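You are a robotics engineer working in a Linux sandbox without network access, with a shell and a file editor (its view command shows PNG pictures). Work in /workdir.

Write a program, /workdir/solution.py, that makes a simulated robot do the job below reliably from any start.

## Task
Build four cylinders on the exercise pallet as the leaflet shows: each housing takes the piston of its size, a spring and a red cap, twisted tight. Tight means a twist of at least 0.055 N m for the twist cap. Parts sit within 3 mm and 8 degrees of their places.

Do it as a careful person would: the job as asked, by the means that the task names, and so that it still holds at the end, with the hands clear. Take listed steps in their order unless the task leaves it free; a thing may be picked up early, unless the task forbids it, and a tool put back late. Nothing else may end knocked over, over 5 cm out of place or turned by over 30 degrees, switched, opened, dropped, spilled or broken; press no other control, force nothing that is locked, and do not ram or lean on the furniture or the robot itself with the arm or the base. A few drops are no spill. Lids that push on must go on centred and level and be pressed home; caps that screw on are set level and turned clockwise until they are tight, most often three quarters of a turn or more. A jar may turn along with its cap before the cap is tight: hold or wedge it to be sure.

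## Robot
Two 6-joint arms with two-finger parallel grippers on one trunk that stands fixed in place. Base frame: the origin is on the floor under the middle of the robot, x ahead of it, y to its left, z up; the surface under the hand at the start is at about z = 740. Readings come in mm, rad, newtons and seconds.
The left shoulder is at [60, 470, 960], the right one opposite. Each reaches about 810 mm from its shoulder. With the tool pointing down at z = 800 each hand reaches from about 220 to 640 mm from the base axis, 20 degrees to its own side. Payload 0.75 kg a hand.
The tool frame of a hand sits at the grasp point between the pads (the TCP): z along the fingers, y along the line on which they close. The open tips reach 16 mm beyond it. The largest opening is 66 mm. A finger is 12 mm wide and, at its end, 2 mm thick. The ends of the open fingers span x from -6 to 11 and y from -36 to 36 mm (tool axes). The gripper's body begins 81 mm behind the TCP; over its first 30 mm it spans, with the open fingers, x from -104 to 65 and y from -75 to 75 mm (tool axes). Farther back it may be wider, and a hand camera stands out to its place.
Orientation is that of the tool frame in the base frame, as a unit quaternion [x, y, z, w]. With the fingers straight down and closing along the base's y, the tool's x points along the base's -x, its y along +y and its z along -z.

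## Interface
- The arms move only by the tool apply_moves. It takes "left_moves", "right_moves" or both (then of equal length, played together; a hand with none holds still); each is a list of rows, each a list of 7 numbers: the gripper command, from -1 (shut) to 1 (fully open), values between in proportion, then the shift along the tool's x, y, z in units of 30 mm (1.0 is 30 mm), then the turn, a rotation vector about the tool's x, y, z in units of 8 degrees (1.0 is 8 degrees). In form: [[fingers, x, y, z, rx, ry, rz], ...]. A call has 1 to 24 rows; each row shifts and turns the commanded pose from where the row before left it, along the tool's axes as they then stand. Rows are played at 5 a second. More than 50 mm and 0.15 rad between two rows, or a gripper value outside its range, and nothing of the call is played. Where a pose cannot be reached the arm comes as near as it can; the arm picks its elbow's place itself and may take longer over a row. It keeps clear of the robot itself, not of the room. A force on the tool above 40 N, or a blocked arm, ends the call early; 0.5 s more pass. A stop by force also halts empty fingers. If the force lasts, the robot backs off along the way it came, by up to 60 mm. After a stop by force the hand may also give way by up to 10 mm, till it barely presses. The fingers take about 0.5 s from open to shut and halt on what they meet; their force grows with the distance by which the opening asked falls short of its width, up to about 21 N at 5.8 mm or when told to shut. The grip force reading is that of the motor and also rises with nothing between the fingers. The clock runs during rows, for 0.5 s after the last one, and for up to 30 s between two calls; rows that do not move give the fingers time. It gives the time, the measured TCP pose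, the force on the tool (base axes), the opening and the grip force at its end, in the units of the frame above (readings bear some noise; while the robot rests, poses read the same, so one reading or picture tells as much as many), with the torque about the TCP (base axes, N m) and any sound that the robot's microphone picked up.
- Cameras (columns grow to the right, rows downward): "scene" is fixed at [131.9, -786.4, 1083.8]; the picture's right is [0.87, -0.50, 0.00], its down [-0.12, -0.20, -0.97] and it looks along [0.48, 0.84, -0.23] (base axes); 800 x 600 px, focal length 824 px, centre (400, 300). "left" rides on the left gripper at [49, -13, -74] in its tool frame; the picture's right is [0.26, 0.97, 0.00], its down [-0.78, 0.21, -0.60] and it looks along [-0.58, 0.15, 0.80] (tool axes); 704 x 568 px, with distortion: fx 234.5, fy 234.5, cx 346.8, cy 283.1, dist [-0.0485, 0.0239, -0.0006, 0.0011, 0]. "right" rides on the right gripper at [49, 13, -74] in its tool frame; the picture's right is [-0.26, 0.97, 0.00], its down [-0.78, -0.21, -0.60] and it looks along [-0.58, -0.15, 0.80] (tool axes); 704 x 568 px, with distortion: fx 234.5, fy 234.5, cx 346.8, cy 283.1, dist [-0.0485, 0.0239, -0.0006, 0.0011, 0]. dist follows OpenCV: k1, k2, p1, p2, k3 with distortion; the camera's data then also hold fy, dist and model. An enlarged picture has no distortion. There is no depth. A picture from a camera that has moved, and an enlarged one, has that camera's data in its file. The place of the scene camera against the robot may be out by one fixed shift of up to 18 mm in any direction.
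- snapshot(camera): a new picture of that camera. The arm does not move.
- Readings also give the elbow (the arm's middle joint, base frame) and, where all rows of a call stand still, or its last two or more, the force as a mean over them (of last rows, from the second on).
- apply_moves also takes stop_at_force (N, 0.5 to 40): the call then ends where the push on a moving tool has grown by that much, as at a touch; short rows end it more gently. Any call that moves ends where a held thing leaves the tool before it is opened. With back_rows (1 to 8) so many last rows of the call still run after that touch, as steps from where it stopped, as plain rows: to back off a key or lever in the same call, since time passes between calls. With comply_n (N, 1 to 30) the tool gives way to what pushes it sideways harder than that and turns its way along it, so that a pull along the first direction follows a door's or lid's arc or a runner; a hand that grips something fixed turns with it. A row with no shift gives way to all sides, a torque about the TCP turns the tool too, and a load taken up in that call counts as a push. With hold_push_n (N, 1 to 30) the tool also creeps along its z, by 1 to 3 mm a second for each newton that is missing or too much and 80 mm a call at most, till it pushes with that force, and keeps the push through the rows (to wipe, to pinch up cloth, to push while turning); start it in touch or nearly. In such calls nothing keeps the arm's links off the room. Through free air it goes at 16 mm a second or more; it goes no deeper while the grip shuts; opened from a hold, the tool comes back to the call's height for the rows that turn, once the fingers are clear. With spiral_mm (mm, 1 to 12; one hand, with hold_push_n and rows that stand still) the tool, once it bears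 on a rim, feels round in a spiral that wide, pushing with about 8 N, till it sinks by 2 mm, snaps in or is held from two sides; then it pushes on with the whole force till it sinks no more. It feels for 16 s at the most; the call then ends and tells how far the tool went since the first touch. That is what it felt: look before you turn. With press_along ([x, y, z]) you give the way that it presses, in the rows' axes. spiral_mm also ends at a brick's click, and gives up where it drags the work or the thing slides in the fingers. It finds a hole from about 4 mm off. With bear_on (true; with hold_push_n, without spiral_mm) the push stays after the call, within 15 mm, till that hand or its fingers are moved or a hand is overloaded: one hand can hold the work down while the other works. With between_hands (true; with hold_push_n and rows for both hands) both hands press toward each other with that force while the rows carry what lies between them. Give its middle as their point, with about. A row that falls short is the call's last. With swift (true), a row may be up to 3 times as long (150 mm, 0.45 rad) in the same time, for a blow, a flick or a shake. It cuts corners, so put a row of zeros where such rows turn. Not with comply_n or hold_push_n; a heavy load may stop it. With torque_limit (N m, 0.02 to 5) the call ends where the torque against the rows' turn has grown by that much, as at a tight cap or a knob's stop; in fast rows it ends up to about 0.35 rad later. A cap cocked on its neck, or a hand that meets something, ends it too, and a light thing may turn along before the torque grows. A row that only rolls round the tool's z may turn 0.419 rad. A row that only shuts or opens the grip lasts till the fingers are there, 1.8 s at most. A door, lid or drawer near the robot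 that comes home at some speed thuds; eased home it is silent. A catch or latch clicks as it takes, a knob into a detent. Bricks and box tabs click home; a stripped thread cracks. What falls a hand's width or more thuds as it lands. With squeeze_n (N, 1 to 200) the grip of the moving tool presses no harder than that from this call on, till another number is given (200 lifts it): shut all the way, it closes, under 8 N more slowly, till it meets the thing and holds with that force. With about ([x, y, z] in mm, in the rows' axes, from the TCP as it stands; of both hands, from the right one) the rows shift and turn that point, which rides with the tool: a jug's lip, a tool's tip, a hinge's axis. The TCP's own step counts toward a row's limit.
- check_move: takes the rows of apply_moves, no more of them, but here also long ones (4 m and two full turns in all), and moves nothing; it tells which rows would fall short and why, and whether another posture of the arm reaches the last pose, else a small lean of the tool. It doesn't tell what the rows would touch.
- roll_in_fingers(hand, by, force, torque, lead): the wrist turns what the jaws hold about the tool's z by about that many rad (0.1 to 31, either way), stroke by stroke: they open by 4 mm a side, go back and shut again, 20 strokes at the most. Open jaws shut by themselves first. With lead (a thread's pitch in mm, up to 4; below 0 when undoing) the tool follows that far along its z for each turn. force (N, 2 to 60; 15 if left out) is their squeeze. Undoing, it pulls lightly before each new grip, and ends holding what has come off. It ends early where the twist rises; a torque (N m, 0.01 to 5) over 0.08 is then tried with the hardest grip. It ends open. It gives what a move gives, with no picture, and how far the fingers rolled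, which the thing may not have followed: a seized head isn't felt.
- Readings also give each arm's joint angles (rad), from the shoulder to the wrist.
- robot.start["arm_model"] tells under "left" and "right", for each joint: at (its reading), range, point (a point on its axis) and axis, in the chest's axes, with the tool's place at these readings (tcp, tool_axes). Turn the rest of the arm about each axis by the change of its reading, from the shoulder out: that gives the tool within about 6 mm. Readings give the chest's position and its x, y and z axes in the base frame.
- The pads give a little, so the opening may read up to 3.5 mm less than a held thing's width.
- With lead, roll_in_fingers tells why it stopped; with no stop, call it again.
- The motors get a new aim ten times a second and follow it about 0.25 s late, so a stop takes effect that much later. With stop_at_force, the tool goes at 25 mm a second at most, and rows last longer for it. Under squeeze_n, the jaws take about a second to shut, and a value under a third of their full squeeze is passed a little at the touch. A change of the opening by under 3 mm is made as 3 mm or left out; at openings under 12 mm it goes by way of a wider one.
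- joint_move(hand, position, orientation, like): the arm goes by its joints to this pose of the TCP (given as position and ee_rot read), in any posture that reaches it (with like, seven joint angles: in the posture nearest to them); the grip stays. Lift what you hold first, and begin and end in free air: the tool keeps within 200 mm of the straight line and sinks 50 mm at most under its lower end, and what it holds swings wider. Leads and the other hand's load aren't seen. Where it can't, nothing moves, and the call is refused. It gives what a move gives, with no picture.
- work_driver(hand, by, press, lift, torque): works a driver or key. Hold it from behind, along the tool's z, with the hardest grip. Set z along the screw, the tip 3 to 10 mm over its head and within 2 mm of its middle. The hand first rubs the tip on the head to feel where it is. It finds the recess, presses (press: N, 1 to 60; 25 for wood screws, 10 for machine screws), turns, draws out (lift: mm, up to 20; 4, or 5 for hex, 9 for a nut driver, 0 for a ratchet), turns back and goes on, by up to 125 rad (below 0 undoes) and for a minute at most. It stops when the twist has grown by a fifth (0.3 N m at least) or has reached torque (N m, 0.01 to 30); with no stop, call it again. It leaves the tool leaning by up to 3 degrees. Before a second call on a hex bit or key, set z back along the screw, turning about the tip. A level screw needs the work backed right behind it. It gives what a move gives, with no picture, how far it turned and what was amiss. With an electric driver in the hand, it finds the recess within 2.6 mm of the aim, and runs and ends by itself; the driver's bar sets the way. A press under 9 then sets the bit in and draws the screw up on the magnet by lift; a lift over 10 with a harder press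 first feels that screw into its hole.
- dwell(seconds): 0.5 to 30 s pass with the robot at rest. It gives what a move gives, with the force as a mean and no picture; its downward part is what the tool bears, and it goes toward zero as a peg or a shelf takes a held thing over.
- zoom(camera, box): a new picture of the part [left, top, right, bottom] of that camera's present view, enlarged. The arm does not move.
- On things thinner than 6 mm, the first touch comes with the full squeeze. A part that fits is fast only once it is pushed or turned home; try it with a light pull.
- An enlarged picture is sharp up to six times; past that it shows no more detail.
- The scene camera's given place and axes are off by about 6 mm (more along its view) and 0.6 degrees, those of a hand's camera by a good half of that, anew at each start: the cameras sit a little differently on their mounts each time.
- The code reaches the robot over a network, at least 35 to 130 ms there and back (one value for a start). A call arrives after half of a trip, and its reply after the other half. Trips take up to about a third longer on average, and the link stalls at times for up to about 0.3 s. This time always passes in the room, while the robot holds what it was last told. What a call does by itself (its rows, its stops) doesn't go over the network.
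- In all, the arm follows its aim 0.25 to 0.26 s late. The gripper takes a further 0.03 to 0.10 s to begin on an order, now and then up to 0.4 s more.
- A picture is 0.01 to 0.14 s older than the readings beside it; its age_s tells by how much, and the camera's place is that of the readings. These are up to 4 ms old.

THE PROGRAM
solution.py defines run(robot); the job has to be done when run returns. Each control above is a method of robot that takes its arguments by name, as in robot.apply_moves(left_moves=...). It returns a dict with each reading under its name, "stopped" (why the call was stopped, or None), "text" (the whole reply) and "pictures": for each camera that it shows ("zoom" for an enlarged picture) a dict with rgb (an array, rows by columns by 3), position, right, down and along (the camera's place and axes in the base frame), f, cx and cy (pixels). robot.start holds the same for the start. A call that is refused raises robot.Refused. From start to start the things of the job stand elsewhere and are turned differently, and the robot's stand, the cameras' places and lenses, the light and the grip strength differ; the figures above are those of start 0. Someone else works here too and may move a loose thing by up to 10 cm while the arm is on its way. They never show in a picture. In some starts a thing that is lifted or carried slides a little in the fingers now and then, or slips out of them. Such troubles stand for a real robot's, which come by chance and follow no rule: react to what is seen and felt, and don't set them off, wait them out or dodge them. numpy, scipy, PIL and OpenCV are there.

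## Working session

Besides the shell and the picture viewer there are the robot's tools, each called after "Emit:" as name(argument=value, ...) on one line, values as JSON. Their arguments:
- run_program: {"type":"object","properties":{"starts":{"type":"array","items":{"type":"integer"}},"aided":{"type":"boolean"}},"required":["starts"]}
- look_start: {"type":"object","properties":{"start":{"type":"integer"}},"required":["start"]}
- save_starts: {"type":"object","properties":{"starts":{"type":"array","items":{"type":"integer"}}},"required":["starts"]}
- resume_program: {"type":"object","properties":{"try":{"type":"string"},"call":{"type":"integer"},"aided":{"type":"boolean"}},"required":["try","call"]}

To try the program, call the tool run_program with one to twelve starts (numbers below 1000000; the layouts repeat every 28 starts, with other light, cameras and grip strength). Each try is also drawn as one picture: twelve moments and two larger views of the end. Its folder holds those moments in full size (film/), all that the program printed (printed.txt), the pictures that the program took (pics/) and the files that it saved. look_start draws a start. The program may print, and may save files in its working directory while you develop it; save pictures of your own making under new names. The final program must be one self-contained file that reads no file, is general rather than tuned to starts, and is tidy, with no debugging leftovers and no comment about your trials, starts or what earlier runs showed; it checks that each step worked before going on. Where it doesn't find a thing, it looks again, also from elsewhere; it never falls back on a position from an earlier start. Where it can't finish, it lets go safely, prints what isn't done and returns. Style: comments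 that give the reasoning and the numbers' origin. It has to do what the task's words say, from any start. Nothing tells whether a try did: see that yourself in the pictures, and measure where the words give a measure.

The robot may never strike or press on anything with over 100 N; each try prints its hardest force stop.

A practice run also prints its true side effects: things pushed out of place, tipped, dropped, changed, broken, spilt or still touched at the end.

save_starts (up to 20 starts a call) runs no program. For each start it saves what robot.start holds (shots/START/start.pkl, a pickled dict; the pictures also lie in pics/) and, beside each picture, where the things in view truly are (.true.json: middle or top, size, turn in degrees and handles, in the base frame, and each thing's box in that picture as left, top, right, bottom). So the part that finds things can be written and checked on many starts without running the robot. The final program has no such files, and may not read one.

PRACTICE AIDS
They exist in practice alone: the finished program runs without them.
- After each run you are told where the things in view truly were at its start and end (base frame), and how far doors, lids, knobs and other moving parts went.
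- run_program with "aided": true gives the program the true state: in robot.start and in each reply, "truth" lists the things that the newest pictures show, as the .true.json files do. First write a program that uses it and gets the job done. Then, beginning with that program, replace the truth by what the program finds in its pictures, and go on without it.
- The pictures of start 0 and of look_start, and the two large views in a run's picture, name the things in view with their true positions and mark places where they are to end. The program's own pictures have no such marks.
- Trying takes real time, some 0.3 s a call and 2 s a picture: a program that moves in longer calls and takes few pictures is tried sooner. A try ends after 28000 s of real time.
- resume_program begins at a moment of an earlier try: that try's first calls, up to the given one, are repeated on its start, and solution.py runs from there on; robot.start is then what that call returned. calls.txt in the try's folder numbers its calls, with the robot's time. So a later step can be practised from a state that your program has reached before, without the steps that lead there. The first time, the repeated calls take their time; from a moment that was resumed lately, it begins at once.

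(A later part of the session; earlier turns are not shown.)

```bash
cd /workdir && cat src/b_vision.py && cat dev.py
```

```text
from a_base import *  # DEV
# ---------------------------------------------------------------- shapes
# A shape tells which of its edges a camera sees: points, tangents, and for
# each the direction in which the picture gets brighter (zero if unknown).


def ring(r, z, bright=0, centre=(0, 0), step=1.5):
    n = max(12, int(2 * np.pi * r / step))
    a = np.arange(n) * 2 * np.pi / n
    out = np.c_[np.cos(a), np.sin(a), np.zeros(n)]
    return np.c_[r * out + [*centre, z], np.cross(UP, out), bright * out]


def stroke(a, b, bright=(0, 0, 0), step=1.5):
    a, b = np.asarray(a, float), np.asarray(b, float)
    n = max(2, int(norm(b - a) / step))
    t = (np.arange(n)[:, None] + 0.5) / n
    return np.c_[a + t * (b - a), np.tile([*unit(b - a), *bright], (n, 1))]


class Turned:
    """A part of revolution, z up from its foot. Blocks are (r0, r1, z0, z1),
    rims (r, z, +1 if brighter outside), walls (r, z0, z1)."""
    freedom = 5

    def __init__(self, blocks, rims, walls, step):
        self.walls, self.step = walls, step
        self.rims = np.concatenate([ring(*r, step=step) for r in rims])
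        self.radius = max(b[1] for b in blocks)
        self.height = max(b[3] for b in blocks)
        solid = np.zeros((300, 240), np.uint8)  # 0.1 mm cells, z from -2
        for r0, r1, z0, z1 in blocks:
            solid[round(z0 * 10) + 20:round(z1 * 10) + 21, round(r0 * 10):round(r1 * 10) + 1] = 1
        self.solid = cv2.erode(solid, np.ones((5, 5), np.uint8))

    def hides(self, P, eye):
        d = unit(eye - P)
        mid = (([0, 0, self.height / 2] - P) * d).sum(1)
        reach = np.hypot(self.radius, self.height / 2)
        t = np.maximum(mid[:, None] + np.arange(-reach, reach, 0.7), 0.5)
        X = P[:, None] + d[:, None] * t[..., None]
        i = np.clip(X[..., 2] * 10 + 20.5, 0, 299).astype(int)
        j = np.minimum(np.hypot(X[..., 0], X[..., 1]) * 10 + 0.5, 239).astype(int)
        return self.solid[i, j].any(1)

    def edges(self, eye):
        E = [self.rims]
        for (r, z0, z1), s in itertools.product(self.walls, (1, -1)):
            a = np.arctan2(eye[1], eye[0]) + s * np.arccos(min(1, r / np.hypot(*eye[:2])))
            E.append(stroke(r * level(a) + z0 * UP, r * level(a) + z1 * UP, step=self.step))
        E = np.concatenate(E)
        return E[~self.hides(E[:, :3], eye)]


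class Convex:
    """A convex solid, darker than what lies behind it."""

    def __init__(self, corners):
        self.corners = np.array(corners, float)
        self.faces = ConvexHull(self.corners).equations

    def hides(self, P, eye, margin=0.6):
        a = P @ self.faces[:, :3].T + self.faces[:, 3] - margin
        b = self.faces[:, :3] @ eye + self.faces[:, 3] - margin
        t = a / np.where(a == b, 1e-9, a - b)
        enter = np.where(a > 0, t, 0).max(1)
        leave = np.where(b > 0, t, 1).min(1)
        return (enter < leave) & ~((a > 0) & (b > 0)).any(1)


def finger_corners(side, width, length):
    """The hand's frame has the tool's axes and its origin midway between the
    fingertips. A fingertip is 10 x 1.5 mm; the slopes of its four faces were
    measured in the hand cameras' pictures."""
    return [[x, side * (width / 2 + y), -d] for d in (0, length)
            for x in (-5.05 - 0.343 * d, 5.05 + 0.193 * d)
            for y in (0.14 + 0.093 * d, 1.68 + 0.463 * d)]


class Fingers:
    freedom = 3

    def __init__(self, width):
        self.width = width
        self.solids = []
        for s in (1, -1):
            self.solids.append(Convex(finger_corners(s, width, 60)))
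            self.solids.append(Convex([[x, s * (width / 2 + y), z] for x, z in
                                       ((-22, -46), (14, -46), (-32, -62), (25, -58), (-32, -100), (25, -100))
                                       for y in (4, 28)]))

    def hides(self, P, eye):
        return np.any([c.hides(P, eye) for c in self.solids], 0)

    def edges(self, eye):
        E = []
        for s in (1, -1):
            C = np.array(finger_corners(s, self.width, 25))
            ray = C - eye
            side = np.cross(ray.mean(0), [0, 1, 0])
            flat = np.c_[ray[:, 1], ray @ unit(side)] / (ray @ unit(ray.mean(0)))[:, None]
            hull = ConvexHull(flat).vertices
            for i, j in zip(hull, np.roll(hull, 1)):
                if min(i, j) < 4:  # corners 4 to 7 are only where the model ends
                    out = unit(np.cross(ray[i], ray[j]))
                    E.append(stroke(C[i], C[j], out * np.sign(out @ (C[i] - C.mean(0))), 0.8))
        return np.concatenate(E)


class Coil:
    """The spring: black wire, so both of its outlines are dark inside."""
    freedom = 6

    def __init__(self, mean_radius=6.5, wire=0.5, height=17.0, turns=5.5, dead=0.5, lead=1.0, sense=1):
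        self.radius, self.height, self.wire = mean_radius + wire, height, wire
        u = np.linspace(0, turns, int(turns * 30))
        z = np.interp(u, [0, dead, turns - dead, turns], [wire, wire + lead * dead, height - wire - lead * dead, height - wire])
        a = sense * 2 * np.pi * u
        self.line = np.c_[mean_radius * np.cos(a), mean_radius * np.sin(a), z]
        self.along = unit(np.gradient(self.line, axis=0))

    def hides(self, P, eye):
        return np.zeros(len(P), bool)

    def edges(self, eye):
        out = unit(np.cross(self.along, self.line - eye))
        return np.concatenate([np.c_[self.line + s * self.wire * out, self.along, s * out] for s in (1, -1)])


# ---------------------------------------------------------------- pictures


class View:
    """A picture, with its camera's pose (right, down, along as x, y, z)."""

    def __init__(self, picture, camera):
        self.rgb, self.camera = picture["rgb"], camera
        self.f = picture["f"]
        self.centre = np.array([picture["cx"], picture["cy"]]) - 0.5
        if np.any(picture.get("dist", 0)):
            K = np.array([[self.f, 0, self.centre[0]], [0, picture["fy"], self.centre[1]], [0, 0, 1]])
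            flat = K.copy()
            flat[1, 1] = self.f
            self.rgb = cv2.undistort(self.rgb, K, np.array(picture["dist"]), None, flat)
        # The square root evens out the grain between dark and bright parts.
        self.root = np.sqrt(self.rgb.astype(np.float32) + 8)
        self.smooth = cv2.GaussianBlur(self.root, (0, 0), 0.8)
        self.covers = []  # (shape, pose) of things that may stand in the way
        self.maps = {}

    @property
    def eye(self):
        return self.camera[:3, 3]

    def pixel(self, P):
        d = (P - self.eye) @ self.camera[:3, :3]
        return self.centre + self.f * d[..., :2] / np.maximum(d[..., 2:], 1.0)

    def ray(self, uv):
        xy = (np.asarray(uv, float) - self.centre) / self.f
        return np.concatenate([xy, np.ones_like(xy[..., :1])], -1) @ self.camera[:3, :3].T

    def depth(self, p):
        return (p - self.eye) @ self.camera[:3, 2]

    def sample(self, image, uv):
        uv = uv.astype(np.float32)
        return cv2.remap(image, uv[..., 0], uv[..., 1], cv2.INTER_LINEAR, borderMode=cv2.BORDER_REPLICATE)

    def shows(self, P):
        uv = self.pixel(P)
        seen = (uv > 3).all(1) & (uv < np.array(self.rgb.shape[1::-1]) - 4).all(1) & (self.depth(P) > 15)
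        for shape, T in self.covers:
            if seen.any():
                back = inv(T)
                seen[seen] = ~shape.hides(apply(back, P[seen]), apply(back, self.eye))
        return seen

    def outline(self, shape, T, every=1):
        """The visible edges: points, pixels, normals and signs of contrast."""
        E = shape.edges(apply(inv(T), self.eye))[::every]
        P = apply(T, E[:, :3])
        seen = self.shows(P)
        E, P = E[seen], P[seen]
        uv = self.pixel(P)
        t = unit(self.pixel(P + 0.05 * E[:, 3:6] @ T[:3, :3].T) - uv)
        n = np.c_[-t[:, 1], t[:, 0]]
        sign = np.sign(((self.pixel(P + 0.05 * E[:, 6:] @ T[:3, :3].T) - uv) * n).sum(1))
        return P, uv, n, sign

    def edge_maps(self, scale, pad):
        """How well an edge fits at each pixel of the shrunk picture: 16
        directions of rising brightness, then 8 of any change of colour."""
        if (scale, pad) not in self.maps:
            im = cv2.resize(self.root, None, fx=scale, fy=scale, interpolation=cv2.INTER_AREA)
            im = cv2.GaussianBlur(im, (0, 0), 0.6)
            gx, gy = (cv2.Sobel(im, cv2.CV_32F, *k, scale=0.125) for k in ((1, 0), (0, 1)))
            whole = (gx ** 2 + gy ** 2).mean(2) + 1e-6
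            maps = []
            for k in range(24):
                g = gx * np.cos(k * np.pi / 8) + gy * np.sin(k * np.pi / 8)
                g = np.maximum(g.mean(2), 0) ** 2 if k < 16 else (g ** 2).mean(2)
                m = (255 * g / (g + 0.04) * (g / whole) ** 3).astype(np.uint8)
                m = cv2.blur(cv2.dilate(m, np.ones((2, 2), np.uint8), anchor=(0, 0)), (2, 2))
                maps.append(np.pad(m, pad))
            self.maps[scale, pad] = np.array(maps)
        return self.maps[scale, pad]

    def search(self, shape, guesses, reach, grain, keep=6):
        """Slide each guessed pose over the picture by up to reach mm, in steps
        of about grain mm; the best (score, pose) pairs."""
        per_mm = self.f / max(self.depth(guesses[0][:3, 3]), 30)
        scale = min(1.0, round(1 / (grain * per_mm), 2))
        r = int(reach * per_mm * scale) + 1
        windows = sliding_window_view(self.edge_maps(scale, r + 1), (2 * r + 1,) * 2, (1, 2))
        found = []
        for T in guesses:
            P, uv, n, sign = self.outline(shape, T, 2)
            if len(P) < 15:
                continue
            way = np.round(np.arctan2(n[:, 1], n[:, 0]) / (np.pi / 8)).astype(int)
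            way = np.where(sign == 0, 16 + way % 8, (way + 8 * (sign < 0)) % 16)
            u, v = np.round((uv + 0.5) * scale + 0.5).astype(int).T
            score = windows[way, v, u].sum(0, dtype=np.uint32)
            dv, du = np.unravel_index(score.argmax(), score.shape)
            mid = P.mean(0)
            now, then = self.ray(self.pixel(mid)), self.ray(self.pixel(mid) + np.array([du - r, dv - r]) / scale)
            found.append((score.max() / 255 / (len(P) + 10), shifted(T, (then - now) * self.depth(mid))))
        return sorted(found, key=lambda f: -f[0])[:keep]

    def refine(self, shape, T, spans=(8, 5, 3, 2), freedom=None):
        """Pull the shape's edges onto the picture's, looking ever fewer pixels
        to each side. Gives the share of its edges that were found, and the pose."""
        free = freedom or shape.freedom
        score = 0.0
        for span in spans:
            P, uv, n, sign = self.outline(shape, T)
            if len(P) < 15:
                return 0.0, T
            o = np.arange(-1.5 * span - 1, 1.5 * span + 1.1, 0.5)
            line = uv[:, None] + n[:, None] * o[:, None]
            along = np.c_[n[:, 1], -n[:, 0]][:, None]
            profile = sum(self.sample(self.smooth, line + k * along) for k in (-1.5, 0, 1.5)) / 3
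            step = profile[:, 2:] - profile[:, :-2]
            g = np.where(sign[:, None] == 0, np.sqrt((step ** 2).mean(2)), sign[:, None] * step.mean(2))
            before, here, after = g[:, :-2], g[:, 1:-1], g[:, 2:]
            peak = np.maximum(here - 0.04, 0) ** 2 * (here > before) * (here >= after)
            strength = peak / (peak + 0.1 ** 2)
            place = o[2:-2] + np.clip(0.25 * (before - after) / np.minimum(before - 2 * here + after, -1e-6), -0.25, 0.25)
            J = np.stack([((self.pixel(P + 0.01 * d) - uv) * n).sum(1) * 100 for d in np.eye(3)], 1)
            mid = P.mean(0)
            J = np.c_[J, np.cross(P - mid, J) @ T[:3, :3]][:, :free]
            if free == 5:  # a part of revolution must tip about a point of its axis
                mid = T[:3, 3] + T[:3, 2] * ((mid - T[:3, 3]) @ T[:3, 2])
                J[:, 3:] = (np.cross(P - mid, J[:, :3]) @ T[:3, :3])[:, :2]
            x, rows = np.zeros(free), np.arange(len(P))
            for _ in range(6):
                miss = place - (J @ x)[:, None]
                weight = strength * np.exp(-0.5 * (miss / (0.55 * span)) ** 2)
                best = weight.argmax(1)
                w, miss = weight[rows, best], miss[rows, best]
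                x += np.linalg.solve((J.T * w) @ J + np.diag([0.05] * 3 + [10.0] * 3)[:free, :free], (J.T * w) @ miss)
            T = shifted(turned(T, rot(T[:3, :3] @ np.r_[x[3:], np.zeros(6 - free)]), mid), x[:3])
            score = w.sum() / (len(w) + 10)
            self.last = P, uv, n, miss, w  # DEV
        return score, T

    def find(self, shape, guesses, reach, grain, keep=6, freedom=None):
        rough = [self.refine(shape, T, (10, 7, 4), freedom) for _, T in self.search(shape, guesses, reach, grain, keep)]
        fine = [self.refine(shape, T, (4, 3, 2), freedom) for _, T in sorted(rough, key=lambda f: -f[0])[:3]]
        return max(fine, key=lambda f: f[0], default=(0.0, guesses[0]))

    def at_depths(self, guesses, mid, steps):
        """The guesses moved along the line of sight by these many mm."""
        return [shifted(T, d * unit(apply(T, mid) - self.eye)) for T in guesses for d in steps]
# development helpers (not part of the final program)
import numpy as np, pickle, os, time
from scipy.spatial.transform import Rotation as Rot
np.set_printoptions(precision=2,suppress=True,linewidth=160)
def unit(v): v=np.asarray(v,float); return v/np.linalg.norm(v)
def rotv(v): return Rot.from_rotvec(v).as_matrix()
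def logr(R): return Rot.from_matrix(R).as_rotvec()
SH={'left':np.array([60,470,960.]),'right':np.array([60,-470,960.])}
def lean_R(az,lean):
    e=np.array([np.cos(az),np.sin(az),0]); up=np.array([0,0,1.])
    z=np.sin(lean)*e-np.cos(lean)*up; y=np.cross(up,e); return np.c_[np.cross(y,z),y,z]
def az_to(h,p): d=np.asarray(p)[:2]-SH[h][:2]; return np.arctan2(d[1],d[0])
class Rec:
    def __init__(s,robot):
        s.r=robot; s.start=robot.start; s.log=[('start',{},s.strip(robot.start))]; s.Refused=robot.Refused; s.last=robot.start
    def strip(s,r): return {k:(v if k!='pictures' else {c:{a:b for a,b in p.items() if a!='rgb'} for c,p in v.items()}) for k,v in r.items()}
    def __getattr__(s,n):
        def f(**k):
            r=getattr(s.r,n)(**k); s.log.append((n,k,s.strip(r)))
            if 'left_position' in r: s.last=r
            return r
        return f
    def save(s): pickle.dump(s.log,open('log.pkl','wb'))
class Arm:
    def __init__(s,rb,h):
        s.rb=rb; s.h=h; s.p,s.R=s.read(); s.g=min(1,rb.last[h+'_width']/33-1)
    def read(s):
        r=s.rb.last; return np.array(r[s.h+'_position']),Rot.from_quat(r[s.h+'_ee_rot']).as_matrix()
    def rows(s,p,R,step=25,rstep=0.1,n=None):
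        w=logr(s.R.T@R); n=n or max(1,int(np.ceil(max(np.linalg.norm(p-s.p)/step,np.linalg.norm(w)/rstep))))
        out=[]; d=(p-s.p)/n
        for i in range(n):
            out.append([s.g,*(s.R.T@d/30),*(w/n/np.radians(8))]); s.R=s.R@rotv(w/n)
        s.p=np.array(p,float); return [[float(x) for x in r] for r in out]
    def go(s,p=None,R=None,g=None,still=0,step=25,rstep=0.1,n=None,**k):
        if g is not None: s.g=float(g)
        rows=s.rows(s.p if p is None else np.array(p,float),s.R if R is None else R,step,rstep,n)+[[s.g,0,0,0,0,0,0]]*still
        for i in range(0,len(rows),24):
            r=s.rb.apply_moves(**{s.h+'_moves':rows[i:i+24]},**k)
            if r['stopped']: print('STOPPED',r['stopped']); break
        return r
    def rep(s,tag=''):
        p,R=s.read(); r=s.rb.last
        print(tag,'#%d'%(len(s.rb.log)-1),'p',p,'err',p-s.p,'rot',np.degrees(logr(R@s.R.T)),'F',r[s.h+'_force'],'T',r[s.h+'_ft_torque'],'w',r[s.h+'_width'],r[s.h+'_gripper_force'],'q',r[s.h+'_joint angles'])

def Ry(a): c,s=np.cos(a),np.sin(a); return np.array([[c,0,s],[0,1,0],[-s,0,c]])
def Rz(a): c,s=np.cos(a),np.sin(a); return np.array([[c,-s,0],[s,c,0],[0,0,1]])
SG={'left':-1,'right':1}
def fk(h,q):
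    s=SG[h]; A=Rz(s*q[0])@Ry(q[1]); B=A@Ry(q[2]); R=B@Rz(s*q[3])@Ry(q[4])@Rz(s*q[5])
    return SH[h]+A@[59.55,0,300]+B[:,2]*300+R[:,2]*199.7,R
def ik(h,p,R):
    s=SG[h]; w=np.asarray(p)-R[:,2]*199.7-SH[h]; az=np.arctan2(w[1],w[0]); r=np.hypot(w[0],w[1]); d=np.hypot(r,w[2])
    a=np.hypot(59.55,300); b=300; o=np.arctan2(59.55,300)
    c=(d*d-a*a-b*b)/(2*a*b)
    if abs(c)>1: return None
    e=np.arccos(c); q2=np.arctan2(r,w[2])-np.arctan2(b*np.sin(e),a+b*np.cos(e))-o; q3=e+o
    M=(Rz(az)@Ry(q2+q3)).T@R
    return np.array([s*az,q2,q3,s*np.arctan2(M[1,2],M[0,2]),np.arccos(np.clip(M[2,2],-1,1)),s*np.arctan2(M[2,1],-M[2,0])])
def proj(pic,P):
    d=np.atleast_2d(P)-pic['position']; x=d@pic['right']/(d@pic['along']); y=d@pic['down']/(d@pic['along'])
    if 'dist' in pic:
        k1,k2,p1,p2,k3=pic['dist']; r2=x*x+y*y; g=1+k1*r2+k2*r2*r2+k3*r2**3
        x,y=x*g+2*p1*x*y+p2*(r2+2*x*x),y*g+p1*(r2+2*y*y)+2*p2*x*y
    return np.c_[pic['cx']+pic['f']*x,pic['cy']+pic.get('fy',pic['f'])*y]
def zoom_at(rb,cam,pic,P,half):
    u,v=proj(pic,P)[0]; H,W=pic['rgb'].shape[:2]; hh=half*H/W
    return rb.zoom(camera=cam,box=[float(u-half),float(v-hh),float(u+half),float(v+hh)])['pictures']['zoom']
def load(f):
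    import json,cv2
    d=json.load(open(f[:-4]+'.json')); p={k:(np.array(v) if isinstance(v,list) else v) for k,v in d.items()}
    p['rgb']=cv2.imread(f)[:,:,::-1].copy(); return p
def rectify(pic,z,x0,x1,y0,y1,s):
    import cv2
    X,Y=np.meshgrid(np.arange(x1,x0,-1/s),np.arange(y1,y0,-1/s),indexing='ij')
    uv=proj(pic,np.c_[X.ravel(),Y.ravel(),np.full(X.size,z)]).astype(np.float32).reshape(*X.shape,2)
    return cv2.remap(pic['rgb'],uv[...,0]-.5,uv[...,1]-.5,cv2.INTER_CUBIC)
CAM={'left':np.array([49,-13,-74.]),'right':np.array([49,13,-74.])}
def start_no(): return int(os.getcwd().split('start')[-1].split('_')[0])
def truth0(s):
    import json,glob
    th={}
    for f in glob.glob(f'/workdir/shots/{s%28}/pics/*.true.json'):
        for t in json.load(open(f))['things']: th[(t['name'],tuple(t['centre']))]=t
    return [th[k] for k in sorted(th)]
def hand_zoom(rb,A,P,half):
    """zoom on a read-frame point without a snapshot"""
    s0=rb.start; p0=s0['pictures'][A.h]; R0=Rot.from_quat(s0[A.h+'_ee_rot']).as_matrix(); p,R=A.read()
    Pq=R0@R.T@(np.asarray(P)-p)+s0[A.h+'_position']
    return zoom_at(rb,A.h,p0,Pq,half)
def min_lean(h,P,margin=590):
    for l in range(0,80):
        R=lean_R(az_to(h,P),np.radians(l))
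        if np.linalg.norm(P-R[:,2]*210-SH[h])<margin: return l
```

```bash
cd /workdir && for f in t5.py t9.py t10.py t11.py t12.py cal.py vt.py solution.py lst.py; do echo "=== $f"; cat $f; done; python3 lst.py | head -70
```

```text
=== t5.py
from vt import *
off=pickle.load(open('off.pkl','rb'))
def housing(bore,ri=17.7,rt=12.6,zt=23,ch=.7,R=20,H=25):
    return Turned([(ri,R,0,H),(bore,rt,0,zt),(0,R,0,4)],[(R,0,0),(R,H-ch,0),(ri,H,1),(rt,zt,-1),(bore,zt,1)],[(R,0,H-ch)],1.5)
def tilts(c,h,ts):
    out=[]
    for t,n in ts:
        for k in range(n):
            R=rot(level(2*np.pi*k/n)*t*DEG); out.append(pose(R,c-R[:,2]*h/2))
    return out
if __name__=='__main__':
  ims=[];res=[]
  for r in RUNS:
    for x,v in views(r,'part',off):
        t=x['true']
        if 'housing' not in t['name']: continue
        S=housing(8.6 if 'narrow' in t['name'] else 11); c=np.array(t['centre']); t0=time.time()
        G=v.at_depths(tilts(c,25,[(0,1),(12,6),(22,8)]),[0,0,12],(-14,-7,0,7,14))
        sc,T=v.find(S,G,25,1.0)
        e=apply(T,[0,0,12.5])-c
        print(r,t['name'],t['tilt'],'%.2f'%sc,e,'axis',T[:3,2]/DEG*[1,1,0],'tilt %.1f'%(angle(T[:3,2],UP)/DEG),'%.2fs'%(time.time()-t0))
        ims.append(crop(v,S,T,380,58,'%.2f'%sc)); res.append((r,t,sc,T))
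  montage(ims,'v/a.png',5); pickle.dump(res,open('v/hous.pkl','wb'))
=== t9.py
from cal import *
from t5 import tilts
off=pickle.load(open('off.pkl','rb'))
def make(a,R,H,z0,ch,rh,zh):
    return Turned([(rh,R,z0,H-ch),(rh+.3,R-ch,z0,H),(rh,14,0,H-ch)],[(R,z0,0),(R,H-ch,0),(rh,zh,1)],[(R,z0,H-ch)],1.5)
par=dict(R=20,H=8,z0=4.,ch=.8,rh=5,zh=7.4)
items=[];ims=[]
for r in RUNS:
    for x,v in views(r,'part',off):
        t=x['true']
        if 'cap' not in t['name']: continue
        S=make(0,**par); c=np.array(t['centre']); t0=time.time()
        G=v.at_depths(tilts(c,8,[(0,1),(6,4)]),[0,0,8],(-12,-6,0,6,12))
        sc,T=v.find(S,G,25,1)
        items.append([v,T,0])
par=calibrate(make,par,items,fixed=('H','R','ch'),steps=(.25,.1))
montage([crop(v,make(a,**par),T,460,48,'%.2f'%v.refine(make(a,**par),T,(2,))[0]) for v,T,a in items[:8]],'v/b.png',4)
for v,T,a in items: print(apply(T,[0,0,4.]),T[:3,2]/DEG)
=== t10.py
from cal import *
off=pickle.load(open('off.pkl','rb'))
class Pallet:
    freedom=6; height=0
    def __init__(s,px,py,ro,ri,zi,L,W,c,rh,lx0,lx1,ly0,ly1,zf,rf,ze):
        E=[]
        for a,b in itertools.product((1,-1),repeat=2):
            E+=[ring(ro,0,-1,(a*px,b*py)),ring(ri,zi,1,(a*px,b*py))]
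        E.append(ring(rh,0,1,step=.7))
        C=[(L,W-c),(L-c,W),(-L+c,W),(-L,W-c),(-L,-W+c),(-L+c,-W),(L-c,-W),(L,-W+c)]
        for a,b in zip(C,C[1:]+C[:1]): E.append(stroke([*a,ze],[*b,ze],step=2.5))
        C=[(lx0,ly0),(lx1,ly0),(lx1,ly1),(lx0,ly1)]
        for a,b in zip(C,C[1:]+C[:1]): E.append(stroke([*a,0],[*b,0],np.cross(UP,unit([b[0]-a[0],b[1]-a[1],0]))))
        s.E=np.concatenate(E); s.floor=[(ring(rf,zf,0,(a*px,b*py)),np.array([a*px,b*py])) for a,b in itertools.product((1,-1),repeat=2)]; s.ri=ri
    def edges(s,eye):
        E=[s.E]
        for F,c in s.floor:
            d=eye-F[:,:3]; X=F[:,:2]+d[:,:2]*(-F[:,2:3]/d[:,2:])
            E.append(F[norm(X-c,axis=1)<s.ri-.5])
        return np.concatenate(E)
def make(a,**k): return Pallet(**k)
par=dict(px=56,py=34.1,ro=21.6,ri=20.6,zi=-.8,L=83.1,W=57.7,c=11,rh=3,lx0=-23,lx1=27,ly0=-56,ly1=-41,zf=-3.5,rf=20.6,ze=0)
if __name__=='__main__':
    S=make(0,**par); items=[]
    for r in RUNS:
        for x,v in views(r,'pallet',off):
            t0=time.time(); c=np.array([520,35,789.])
            G=[pose(rot(level(a)*t*DEG)@rot(UP*y*DEG),c+UP*dz) for y in (-6,-3,0,3,6) for dz in (-6,0,6) for a,t in ((0,0),(0,4),(2.1,4),(4.2,4))]
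            sc,T=v.find(S,G,35,1.2,keep=8)
            print(r,x['h'],'%.2f'%sc,T[:3,3],rotvec(T[:3,:3])/DEG,'%.2fs'%(time.time()-t0))
            if sc>.3: items.append([v,T,0])
    items=items[::2]
    par=calibrate(make,par,items,steps=(.5,.25,.1),fixed=('px',))
    montage([draw(v,make(a,**par),T) for v,T,a in items[::2][:12]],'v/c.png',4,480)
=== t11.py
# gather observations in hand frame
from cal import *
from t5 import tilts
import t10
off=pickle.load(open('off.pkl','rb'))
PAL=t10.Pallet(px=56,py=34.1,ro=21.75,ri=20.7,zi=0,L=83.1,W=57.2,c=11,rh=2.75,lx0=-22.65,lx1=28,ly0=-57.1,ly1=-41.1,zf=-3.85,rf=20.6,ze=0)
def hous(b): return Turned([(17.35,20,.65,24.15),(17.35,19.4,0,25),(b,12.3,0,24),(0,20,.65,4)],[(20,.65,0),(20,24.15,0),(19.4,25,0),(17.35,25,1),(12.3,24,-1),(b,24,1)],[(20,.65,24.15)],1.5)
def pist(r): return Turned([(0,r,.5,3.95),(0,4.27,0,23.8),(0,3.7,0,24.4)],[(r,.5,0),(r,3.95,0),(4.27,23.8,0),(1.9,24.4,1),(4.27,3.95,0)],[(r,.5,3.95),(4.27,3.95,23.8)],.9)
SHP={'wide housing':hous(10.8),'narrow housing':hous(8.5),'wide piston':pist(9.75),'narrow piston':pist(7.8),'piston spring':Coil(6.55,.45,17.45,5.47,.72,.8)}
if __name__=='__main__':
  obs=[]
  for r in RUNS:
    for x,v in views(r,'pallet',off):
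        c=np.array([520,35,793.]) if r!=RUNS[4] else np.array([525,75,793.])
        G=[pose(rot(level(a)*t*DEG)@rot(UP*y*DEG),c+UP*dz) for y in (-6,-3,0,3,6) for dz in (-6,0,6) for a,t in ((0,0),(0,4),(2.1,4),(4.2,4))]
        sc,T=v.find(PAL,G,35,1.2,keep=8)
        if sc>.6: obs.append((r,x['h'],'pallet',v.H,inv(v.H)@T,None,sc))
    for x,v in views(r,'part',off):
        t=x['true']; S=SHP.get(t['name']); c=np.array(t['centre'])
        if S is None: continue
        G=tilts(c,S.height,[(0,1),(5,4)] if t['tilt']<2 else [(t['tilt'],24)])
        if 'spring' in t['name']: G=[T@pose(rot(UP*a)) for T in G for a in np.arange(6)*np.pi/3]
        sc,T=v.find(S,v.at_depths(G,[0,0,S.height/2],(-12,-6,0,6,12)),25,.7)
        if sc>.58: obs.append((r,x['h'],t['name'],v.H,inv(v.H)@T@pose(p=(0,0,S.height/2)),t,sc))
  pickle.dump(obs,open('v/obs.pkl','wb')); print(len(obs))
=== t12.py
from vt import *
import dev
from scipy.optimize import least_squares
obs=pickle.load(open('v/obs.pkl','rb'))
def model(h,H,p,mode):
    T=H@inv(TIP); q=dev.ik(h,T[:3,3],T[:3,:3]); dq=np.zeros(6)
    if 'j' in mode: dq+=p[:6]*DEG
    if 'g' in mode:
        r=np.hypot(*(T[:2,3]-dev.SH[h][:2])); dq[1]+=p[12]*DEG*(r-500)/200; dq[2]+=p[13]*DEG*np.sin(q[1]+q[2]); dq[4]+=p[14]*DEG*np.sin(q[1]+q[2]+q[4])
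    P,R=dev.fk(h,q+dq); T=pose(R,P)
    if 'r' in mode: T=T@pose(rot(p[6:9]*DEG))
    if 't' in mode: T=T@pose(p=p[9:12])
    if 'b' in mode: T=shifted(T,p[15:18])
    return T@TIP
def res(p,os,mode,show=False):
    out=[]
    for r,h,n,H,X,t,sc in os:
        T=model(h,H,p[:18] if h=='left' else p[18:36],mode)@X
        if t is None:
            Pl=pose(rot(UP*p[39]*DEG),p[36:39]+[520,35,792]); a=apply(inv(T),(model(h,H,p[:18] if h=='left' else p[18:36],mode))[:3,3])
            e=np.r_[apply(T,a)-apply(Pl,a),rotvec(T[:3,:3]@Pl[:3,:3].T)/DEG*3]
        else:
            c=np.array(t['centre'],float)
            if t['tilt']<2: c[2]=(748 if t['foot_top_z'][0]>745 else 740)+{'ing':8.7,'ton':12.2}[n[-3:]]+3.8*('hous' in n)
            e=np.r_[(T[:3,3]-c)*.7,(T[:2,2]/DEG*2 if t['tilt']<2 else [0,0])]
        if show: print('   ',h,n,e)
        out.append(e)
    return np.r_[np.concatenate(out),p*.05]
for mode in ('r','rt','rtb','j','jr','jrt','jrtg','jrtb','jrtbg'):
    o=[]
    for r in RUNS:
        os=[x for x in obs if x[0]==r]
        s=least_squares(res,np.zeros(40),args=(os,mode),loss='soft_l1'); o.append(np.sqrt(np.mean(s.fun[:-40]**2)))
        if mode in('jrt','j'): print('  ',s.x[:12],s.x[18:30],s.x[36:])
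        if mode=='jrt' and r==RUNS[1]: res(s.x,os,mode,True)
    print(mode,np.array(o))
=== cal.py
from vt import *
def calibrate(make,par,items,steps=(.5,.25,.12,.06),fixed=(),spans=(4,2.5,2)):
    """items: [view,T,arg]"""
    def ev(p,commit=False):
        s=0;S={}
        for it in items:
            if it[2] not in S: S[it[2]]=make(it[2],**p)
            sc,T=it[0].refine(S[it[2]],it[1],spans); s+=sc
            if commit: it[1]=T
        return s/len(items)
    best=ev(par,True); best=ev(par,True)
    for st in steps:
        for rep in range(4):
            imp=False
            for k in par:
                if k in fixed: continue
                for d in (st,-st):
                    ok=False
                    while True:
                        p=dict(par); p[k]+=d; s=ev(p)
                        if s>best+2e-4: par,best,imp,ok=p,s,True,True
                        else: break
                    if ok: break
            best=ev(par,True)
            if not imp: break
        print(st,'%.3f'%best,{k:round(v,2) for k,v in par.items()},flush=True)
    return par
=== vt.py
import sys; sys.path.insert(0,'/workdir/src')
import pickle,time
from b_vision import *
from montage import montage
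np.set_printoptions(precision=2,suppress=True,linewidth=170)
RUNS=['010_start2','010_start6','011_start7','011_start15','011_start45']
TIP=pose(p=(2.5,0,16))
def cam_of(pic): return pose(Rotation.from_matrix(np.c_[pic['right'],pic['down'],pic['along']]).as_matrix(),pic['position'])
def draw(v,shape,T,im=None,col=(255,0,255),s=1):
    im=cv2.resize(v.rgb[:,:,::-1],None,fx=s,fy=s,interpolation=cv2.INTER_CUBIC) if im is None else im
    for u in (v.outline(shape,T)[1]+.5)*s-.5: cv2.circle(im,tuple(np.round(u*16).astype(int)),16,col,-1,cv2.LINE_AA,4)
    return im
def crop(v,shape,T,size=400,mm=60,label=''):
    c=apply(T,[0,0,getattr(shape,'height',0)/2]); s=size/(mm*v.f/v.depth(c)); im=draw(v,shape,T,s=s); u=v.pixel(c)*s
    im=cv2.getRectSubPix(im,(size,size),(float(np.clip(u[0],0,im.shape[1]-1)),float(np.clip(u[1],0,im.shape[0]-1)))); cv2.putText(im,label,(3,16),0,.5,(255,255,255),1,cv2.LINE_AA); return im
def views(run,tag,off):
    for x in pickle.load(open(f'/workdir/runs/{run}/data.pkl','rb')):
        if x['tag']==tag:
            H=pose(x['pose'][1],x['pose'][0])@TIP
            v=View(x['pic'],shifted(cam_of(x['pic']),-H[:3,:3]@off.get((run,x['h']),np.zeros(3)))); v.H=H
            if tag!='finger': v.covers=[(Fingers(x['w']),H)]
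            yield x,v
=== solution.py
import sys,os; sys.path.insert(0,'/workdir')
from dev import *
def run(robot):
    rb=Rec(robot); L=Arm(rb,'left'); data=[]
    def rec(tag): data.append((tag,L.p.copy(),L.R.copy(),*L.read(),rb.last['left_joint angles'],rb.last['time_s'],rb.last['left_force'],rb.last['left_ft_torque']))
    P=np.array([576,1,860.]); R=lean_R(az_to('left',P),np.radians(40)); L.go(P+[0,0,60],R); L.go(P,R,still=3); rec('start')
    for i in range(8): L.go(L.p+[0,0,-.001],n=1); rec('tiny')
    for i in range(24): L.go(L.p+[0,0,-.3],n=1); rec('z')
    for i in range(20): L.go(L.p+[0,.3,0],n=1); rec('y')
    for k in range(3):
        for s in (1,-1):
            for i in range(20): L.go(R=rotv(np.eye(3)[k]*s*.002)@L.R,n=1); rec('r%d'%k)
    p0,R0=L.p.copy(),L.R.copy()
    for i in range(6):
        L.go(p0+[0,0,40],R0); L.go(p0,R0,n=4); rec('rep')
    for i in range(6):
        L.go(p0+[0,0,40],rotv([0,0,.1])@R0); L.go(p0,R0,n=4); rec('repr')
    pickle.dump(data,open('ctl.pkl','wb'))
=== lst.py
import json,glob,pickle,sys
for s in range(28):
    th={}
    for f in glob.glob(f'shots/{s}/pics/*.true.json'):
        for t in json.load(open(f))['things']:
            th[(t['name'],tuple(t['centre']))]=t
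    d=pickle.load(open(f'shots/{s}/start.pkl','rb'))
    print(s,'L',d['left_position'],'R',d['right_position'],'chest',d['chest position'], 'cam',d['pictures']['scene']['position'])
    for nm in sorted(set(k[0] for k in th)):
        print('   ',nm[:14].ljust(14),' '.join(f"({t['centre'][0]:.0f},{t['centre'][1]:.0f},{t['centre'][2]:.0f}{'' if t['tilt']<2 else ' T%d'%t['tilt']})" for k,t in sorted(th.items()) if k[0]==nm))
0 L [352.3, 224.6, 1066.9] R [349.7, -43.5, 977.0] chest [0.1, 0.0, 959.8] cam [ 131.9 -786.4 1083.8]
    narrow housing (678,380,757 T16)
    narrow piston  (486,362,760)
    piston spring  (407,-256,748) (513,-225,756) (562,-361,756) (691,-351,747 T90)
    twist cap      (611,-210,762) (611,-140,762) (612,-279,762) (613,-349,762)
    wide housing   (525,189,760) (556,338,760) (634,450,758 T18)
    wide piston    (469,323,760) (480,419,760) (656,317,760)
1 L [363.1, 206.0, 1003.5] R [349.6, -48.5, 1013.5] chest [0.0, -0.0, 959.9] cam [ 239.3  236.6 1783.7]
    narrow housing (635,418,760)
    narrow piston  (485,358,760)
    piston spring  (483,-233,756) (498,-277,756) (504,-177,756) (553,-330,756)
    twist cap      (602,-132,762) (604,-201,762) (606,-271,762) (608,-341,762)
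    wide housing   (483,230,760) (542,342,760) (629,190,760)
    wide piston    (454,440,755 T31) (612,284,760) (677,251,755 T28)
2 L [396.8, 238.5, 999.1] R [347.0, -61.6, 1035.8] chest [0.1, -0.0, 960.0] cam [ 176.6 -700.2 1378.5]
    narrow housing (467,232,760)
    narrow piston  (621,329,760)
    piston spring  (457,-351,756) (476,-187,756) (495,-289,756) (646,-358,756)
    twist cap      (595,-343,762) (597,-273,762) (598,-204,762) (599,-134,762)
    wide housing   (452,307,757 T16) (645,200,760) (671,272,759 T22)
    wide piston    (453,423,755 T27) (589,133,747 T104) (621,276,760)
3 L [395.5, 247.8, 1038.8] R [337.1, -101.0, 978.6] chest [0.2, -0.0, 960.0] cam [  88.7 -744.2 1143. ]
    narrow housing (456,254,758 T18)
    narrow piston  (639,257,760)
    piston spring  (427,-280,748) (472,-233,756) (558,-171,756) (673,-90,748)
    twist cap      (610,-335,762) (610,-265,762) (610,-195,762) (610,-126,762)
    wide housing   (483,424,760) (601,170,760) (604,324,760)
    wide piston    (438,315,747 T105) (566,253,760) (587,469,748 T99)
4 L [360.5, 211.0, 1060.7] R [340.6, -86.4, 977.7] chest [-0.0, -0.0, 960.1] cam [ 263.3 -116.3 1807.9]
    exercise palle (520,35,772)
    narrow housing (455,279,758 T18)
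    narrow piston  (508,368,760)
    piston spring  (434,-257,748) (495,-155,756) (498,-116,756) (504,-228,756)
    twist cap      (610,-334,762) (610,-265,762) (610,-195,762) (610,-126,762)
    wide housing   (459,399,758 T18) (609,361,760) (628,250,760)
    wide piston    (530,221,760) (663,329,760)
5 L [415.5, 308.6, 1049.9] R [349.6, -44.7, 998.7] chest [-0.1, -0.0, 959.9] cam [ 102.2 -339.7 1637.8]
    narrow housing (472,412,760)
    narrow piston  (663,258,760)
    piston spring  (479,-279,756) (483,-118,756) (519,-173,756) (559,-175,756)
    twist cap      (601,-287,762) (605,-218,762) (610,-148,762) (614,-79,762)
    wide housing   (472,323,760) (555,312,760) (638,211,760)
    wide piston    (506,475,760) (508,241,760) (548,519,747 T105)
6 L [351.7, 224.7, 1016.2] R [347.7, -60.0, 977.5] chest [-0.1, -0.0, 959.9] cam [ 140.2 -719.8 1209.8]
    narrow housing (534,274,760)
    narrow piston  (458,213,746 T100)
    piston spring  (442,-214,747 T90) (448,-287,747 T90) (663,-251,756) (666,-68,747 T90)
    twist cap      (610,-334,762) (610,-265,762) (610,-195,762) (610,-126,762)
    wide housing   (549,426,760) (632,377,760) (640,307,760)
    wide piston    (456,439,755 T28) (483,398,760) (597,237,760)
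7 L [296.8, 192.3, 1106.8] R [335.0, -109.3, 1045.0] chest [0.1, -0.0, 960.0] cam [ 276.4 -244.2 1786.4]
    narrow housing (466,450,758 T18)
    narrow piston  (691,281,746 T100)
    piston spring  (465,-315,747 T90) (495,-167,756) (518,-255,756) (565,-287,756)
    twist cap      (624,-135,762) (625,-205,762) (626,-274,762) (628,-344,762)
    wide housing   (457,201,759 T20) (619,349,760) (637,196,760)
    wide piston    (435,383,747 T105) (476,264,760) (602,262,760)
8 L [377.4, 297.4, 1036.4] R [285.1, -43.2, 1047.6] chest [-0.2, 0.1, 960.0] cam [  80.4 -542.6 1514.1]
    narrow housing (585,333,760)
    narrow piston  (689,360,746 T100)
    piston spring  (411,-263,748) (478,-383,748) (498,-320,756) (504,-195,756)
    twist cap      (610,-334,762) (610,-265,762) (610,-195,762) (610,-126,762)
    wide housing   (476,242,760) (624,436,760) (673,197,758 T19)
    wide piston    (469,307,760) (542,227,760) (571,401,760)
9 L [351.1, 225.3, 1004.2] R [285.7, -39.1, 1060.2] chest [0.1, 0.1, 959.9] cam [ 255.6 -711.4 1419.5]
    narrow housing (586,373,760)
    narrow piston  (487,235,760)
    piston spring  (443,-240,748) (509,-257,756) (524,-180,756) (665,-371,756)
    twist cap      (618,-344,762) (620,-274,762) (623,-205,762) (626,-135,762)
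    wide housing   (484,331,760) (585,238,760) (671,418,759 T21)
```

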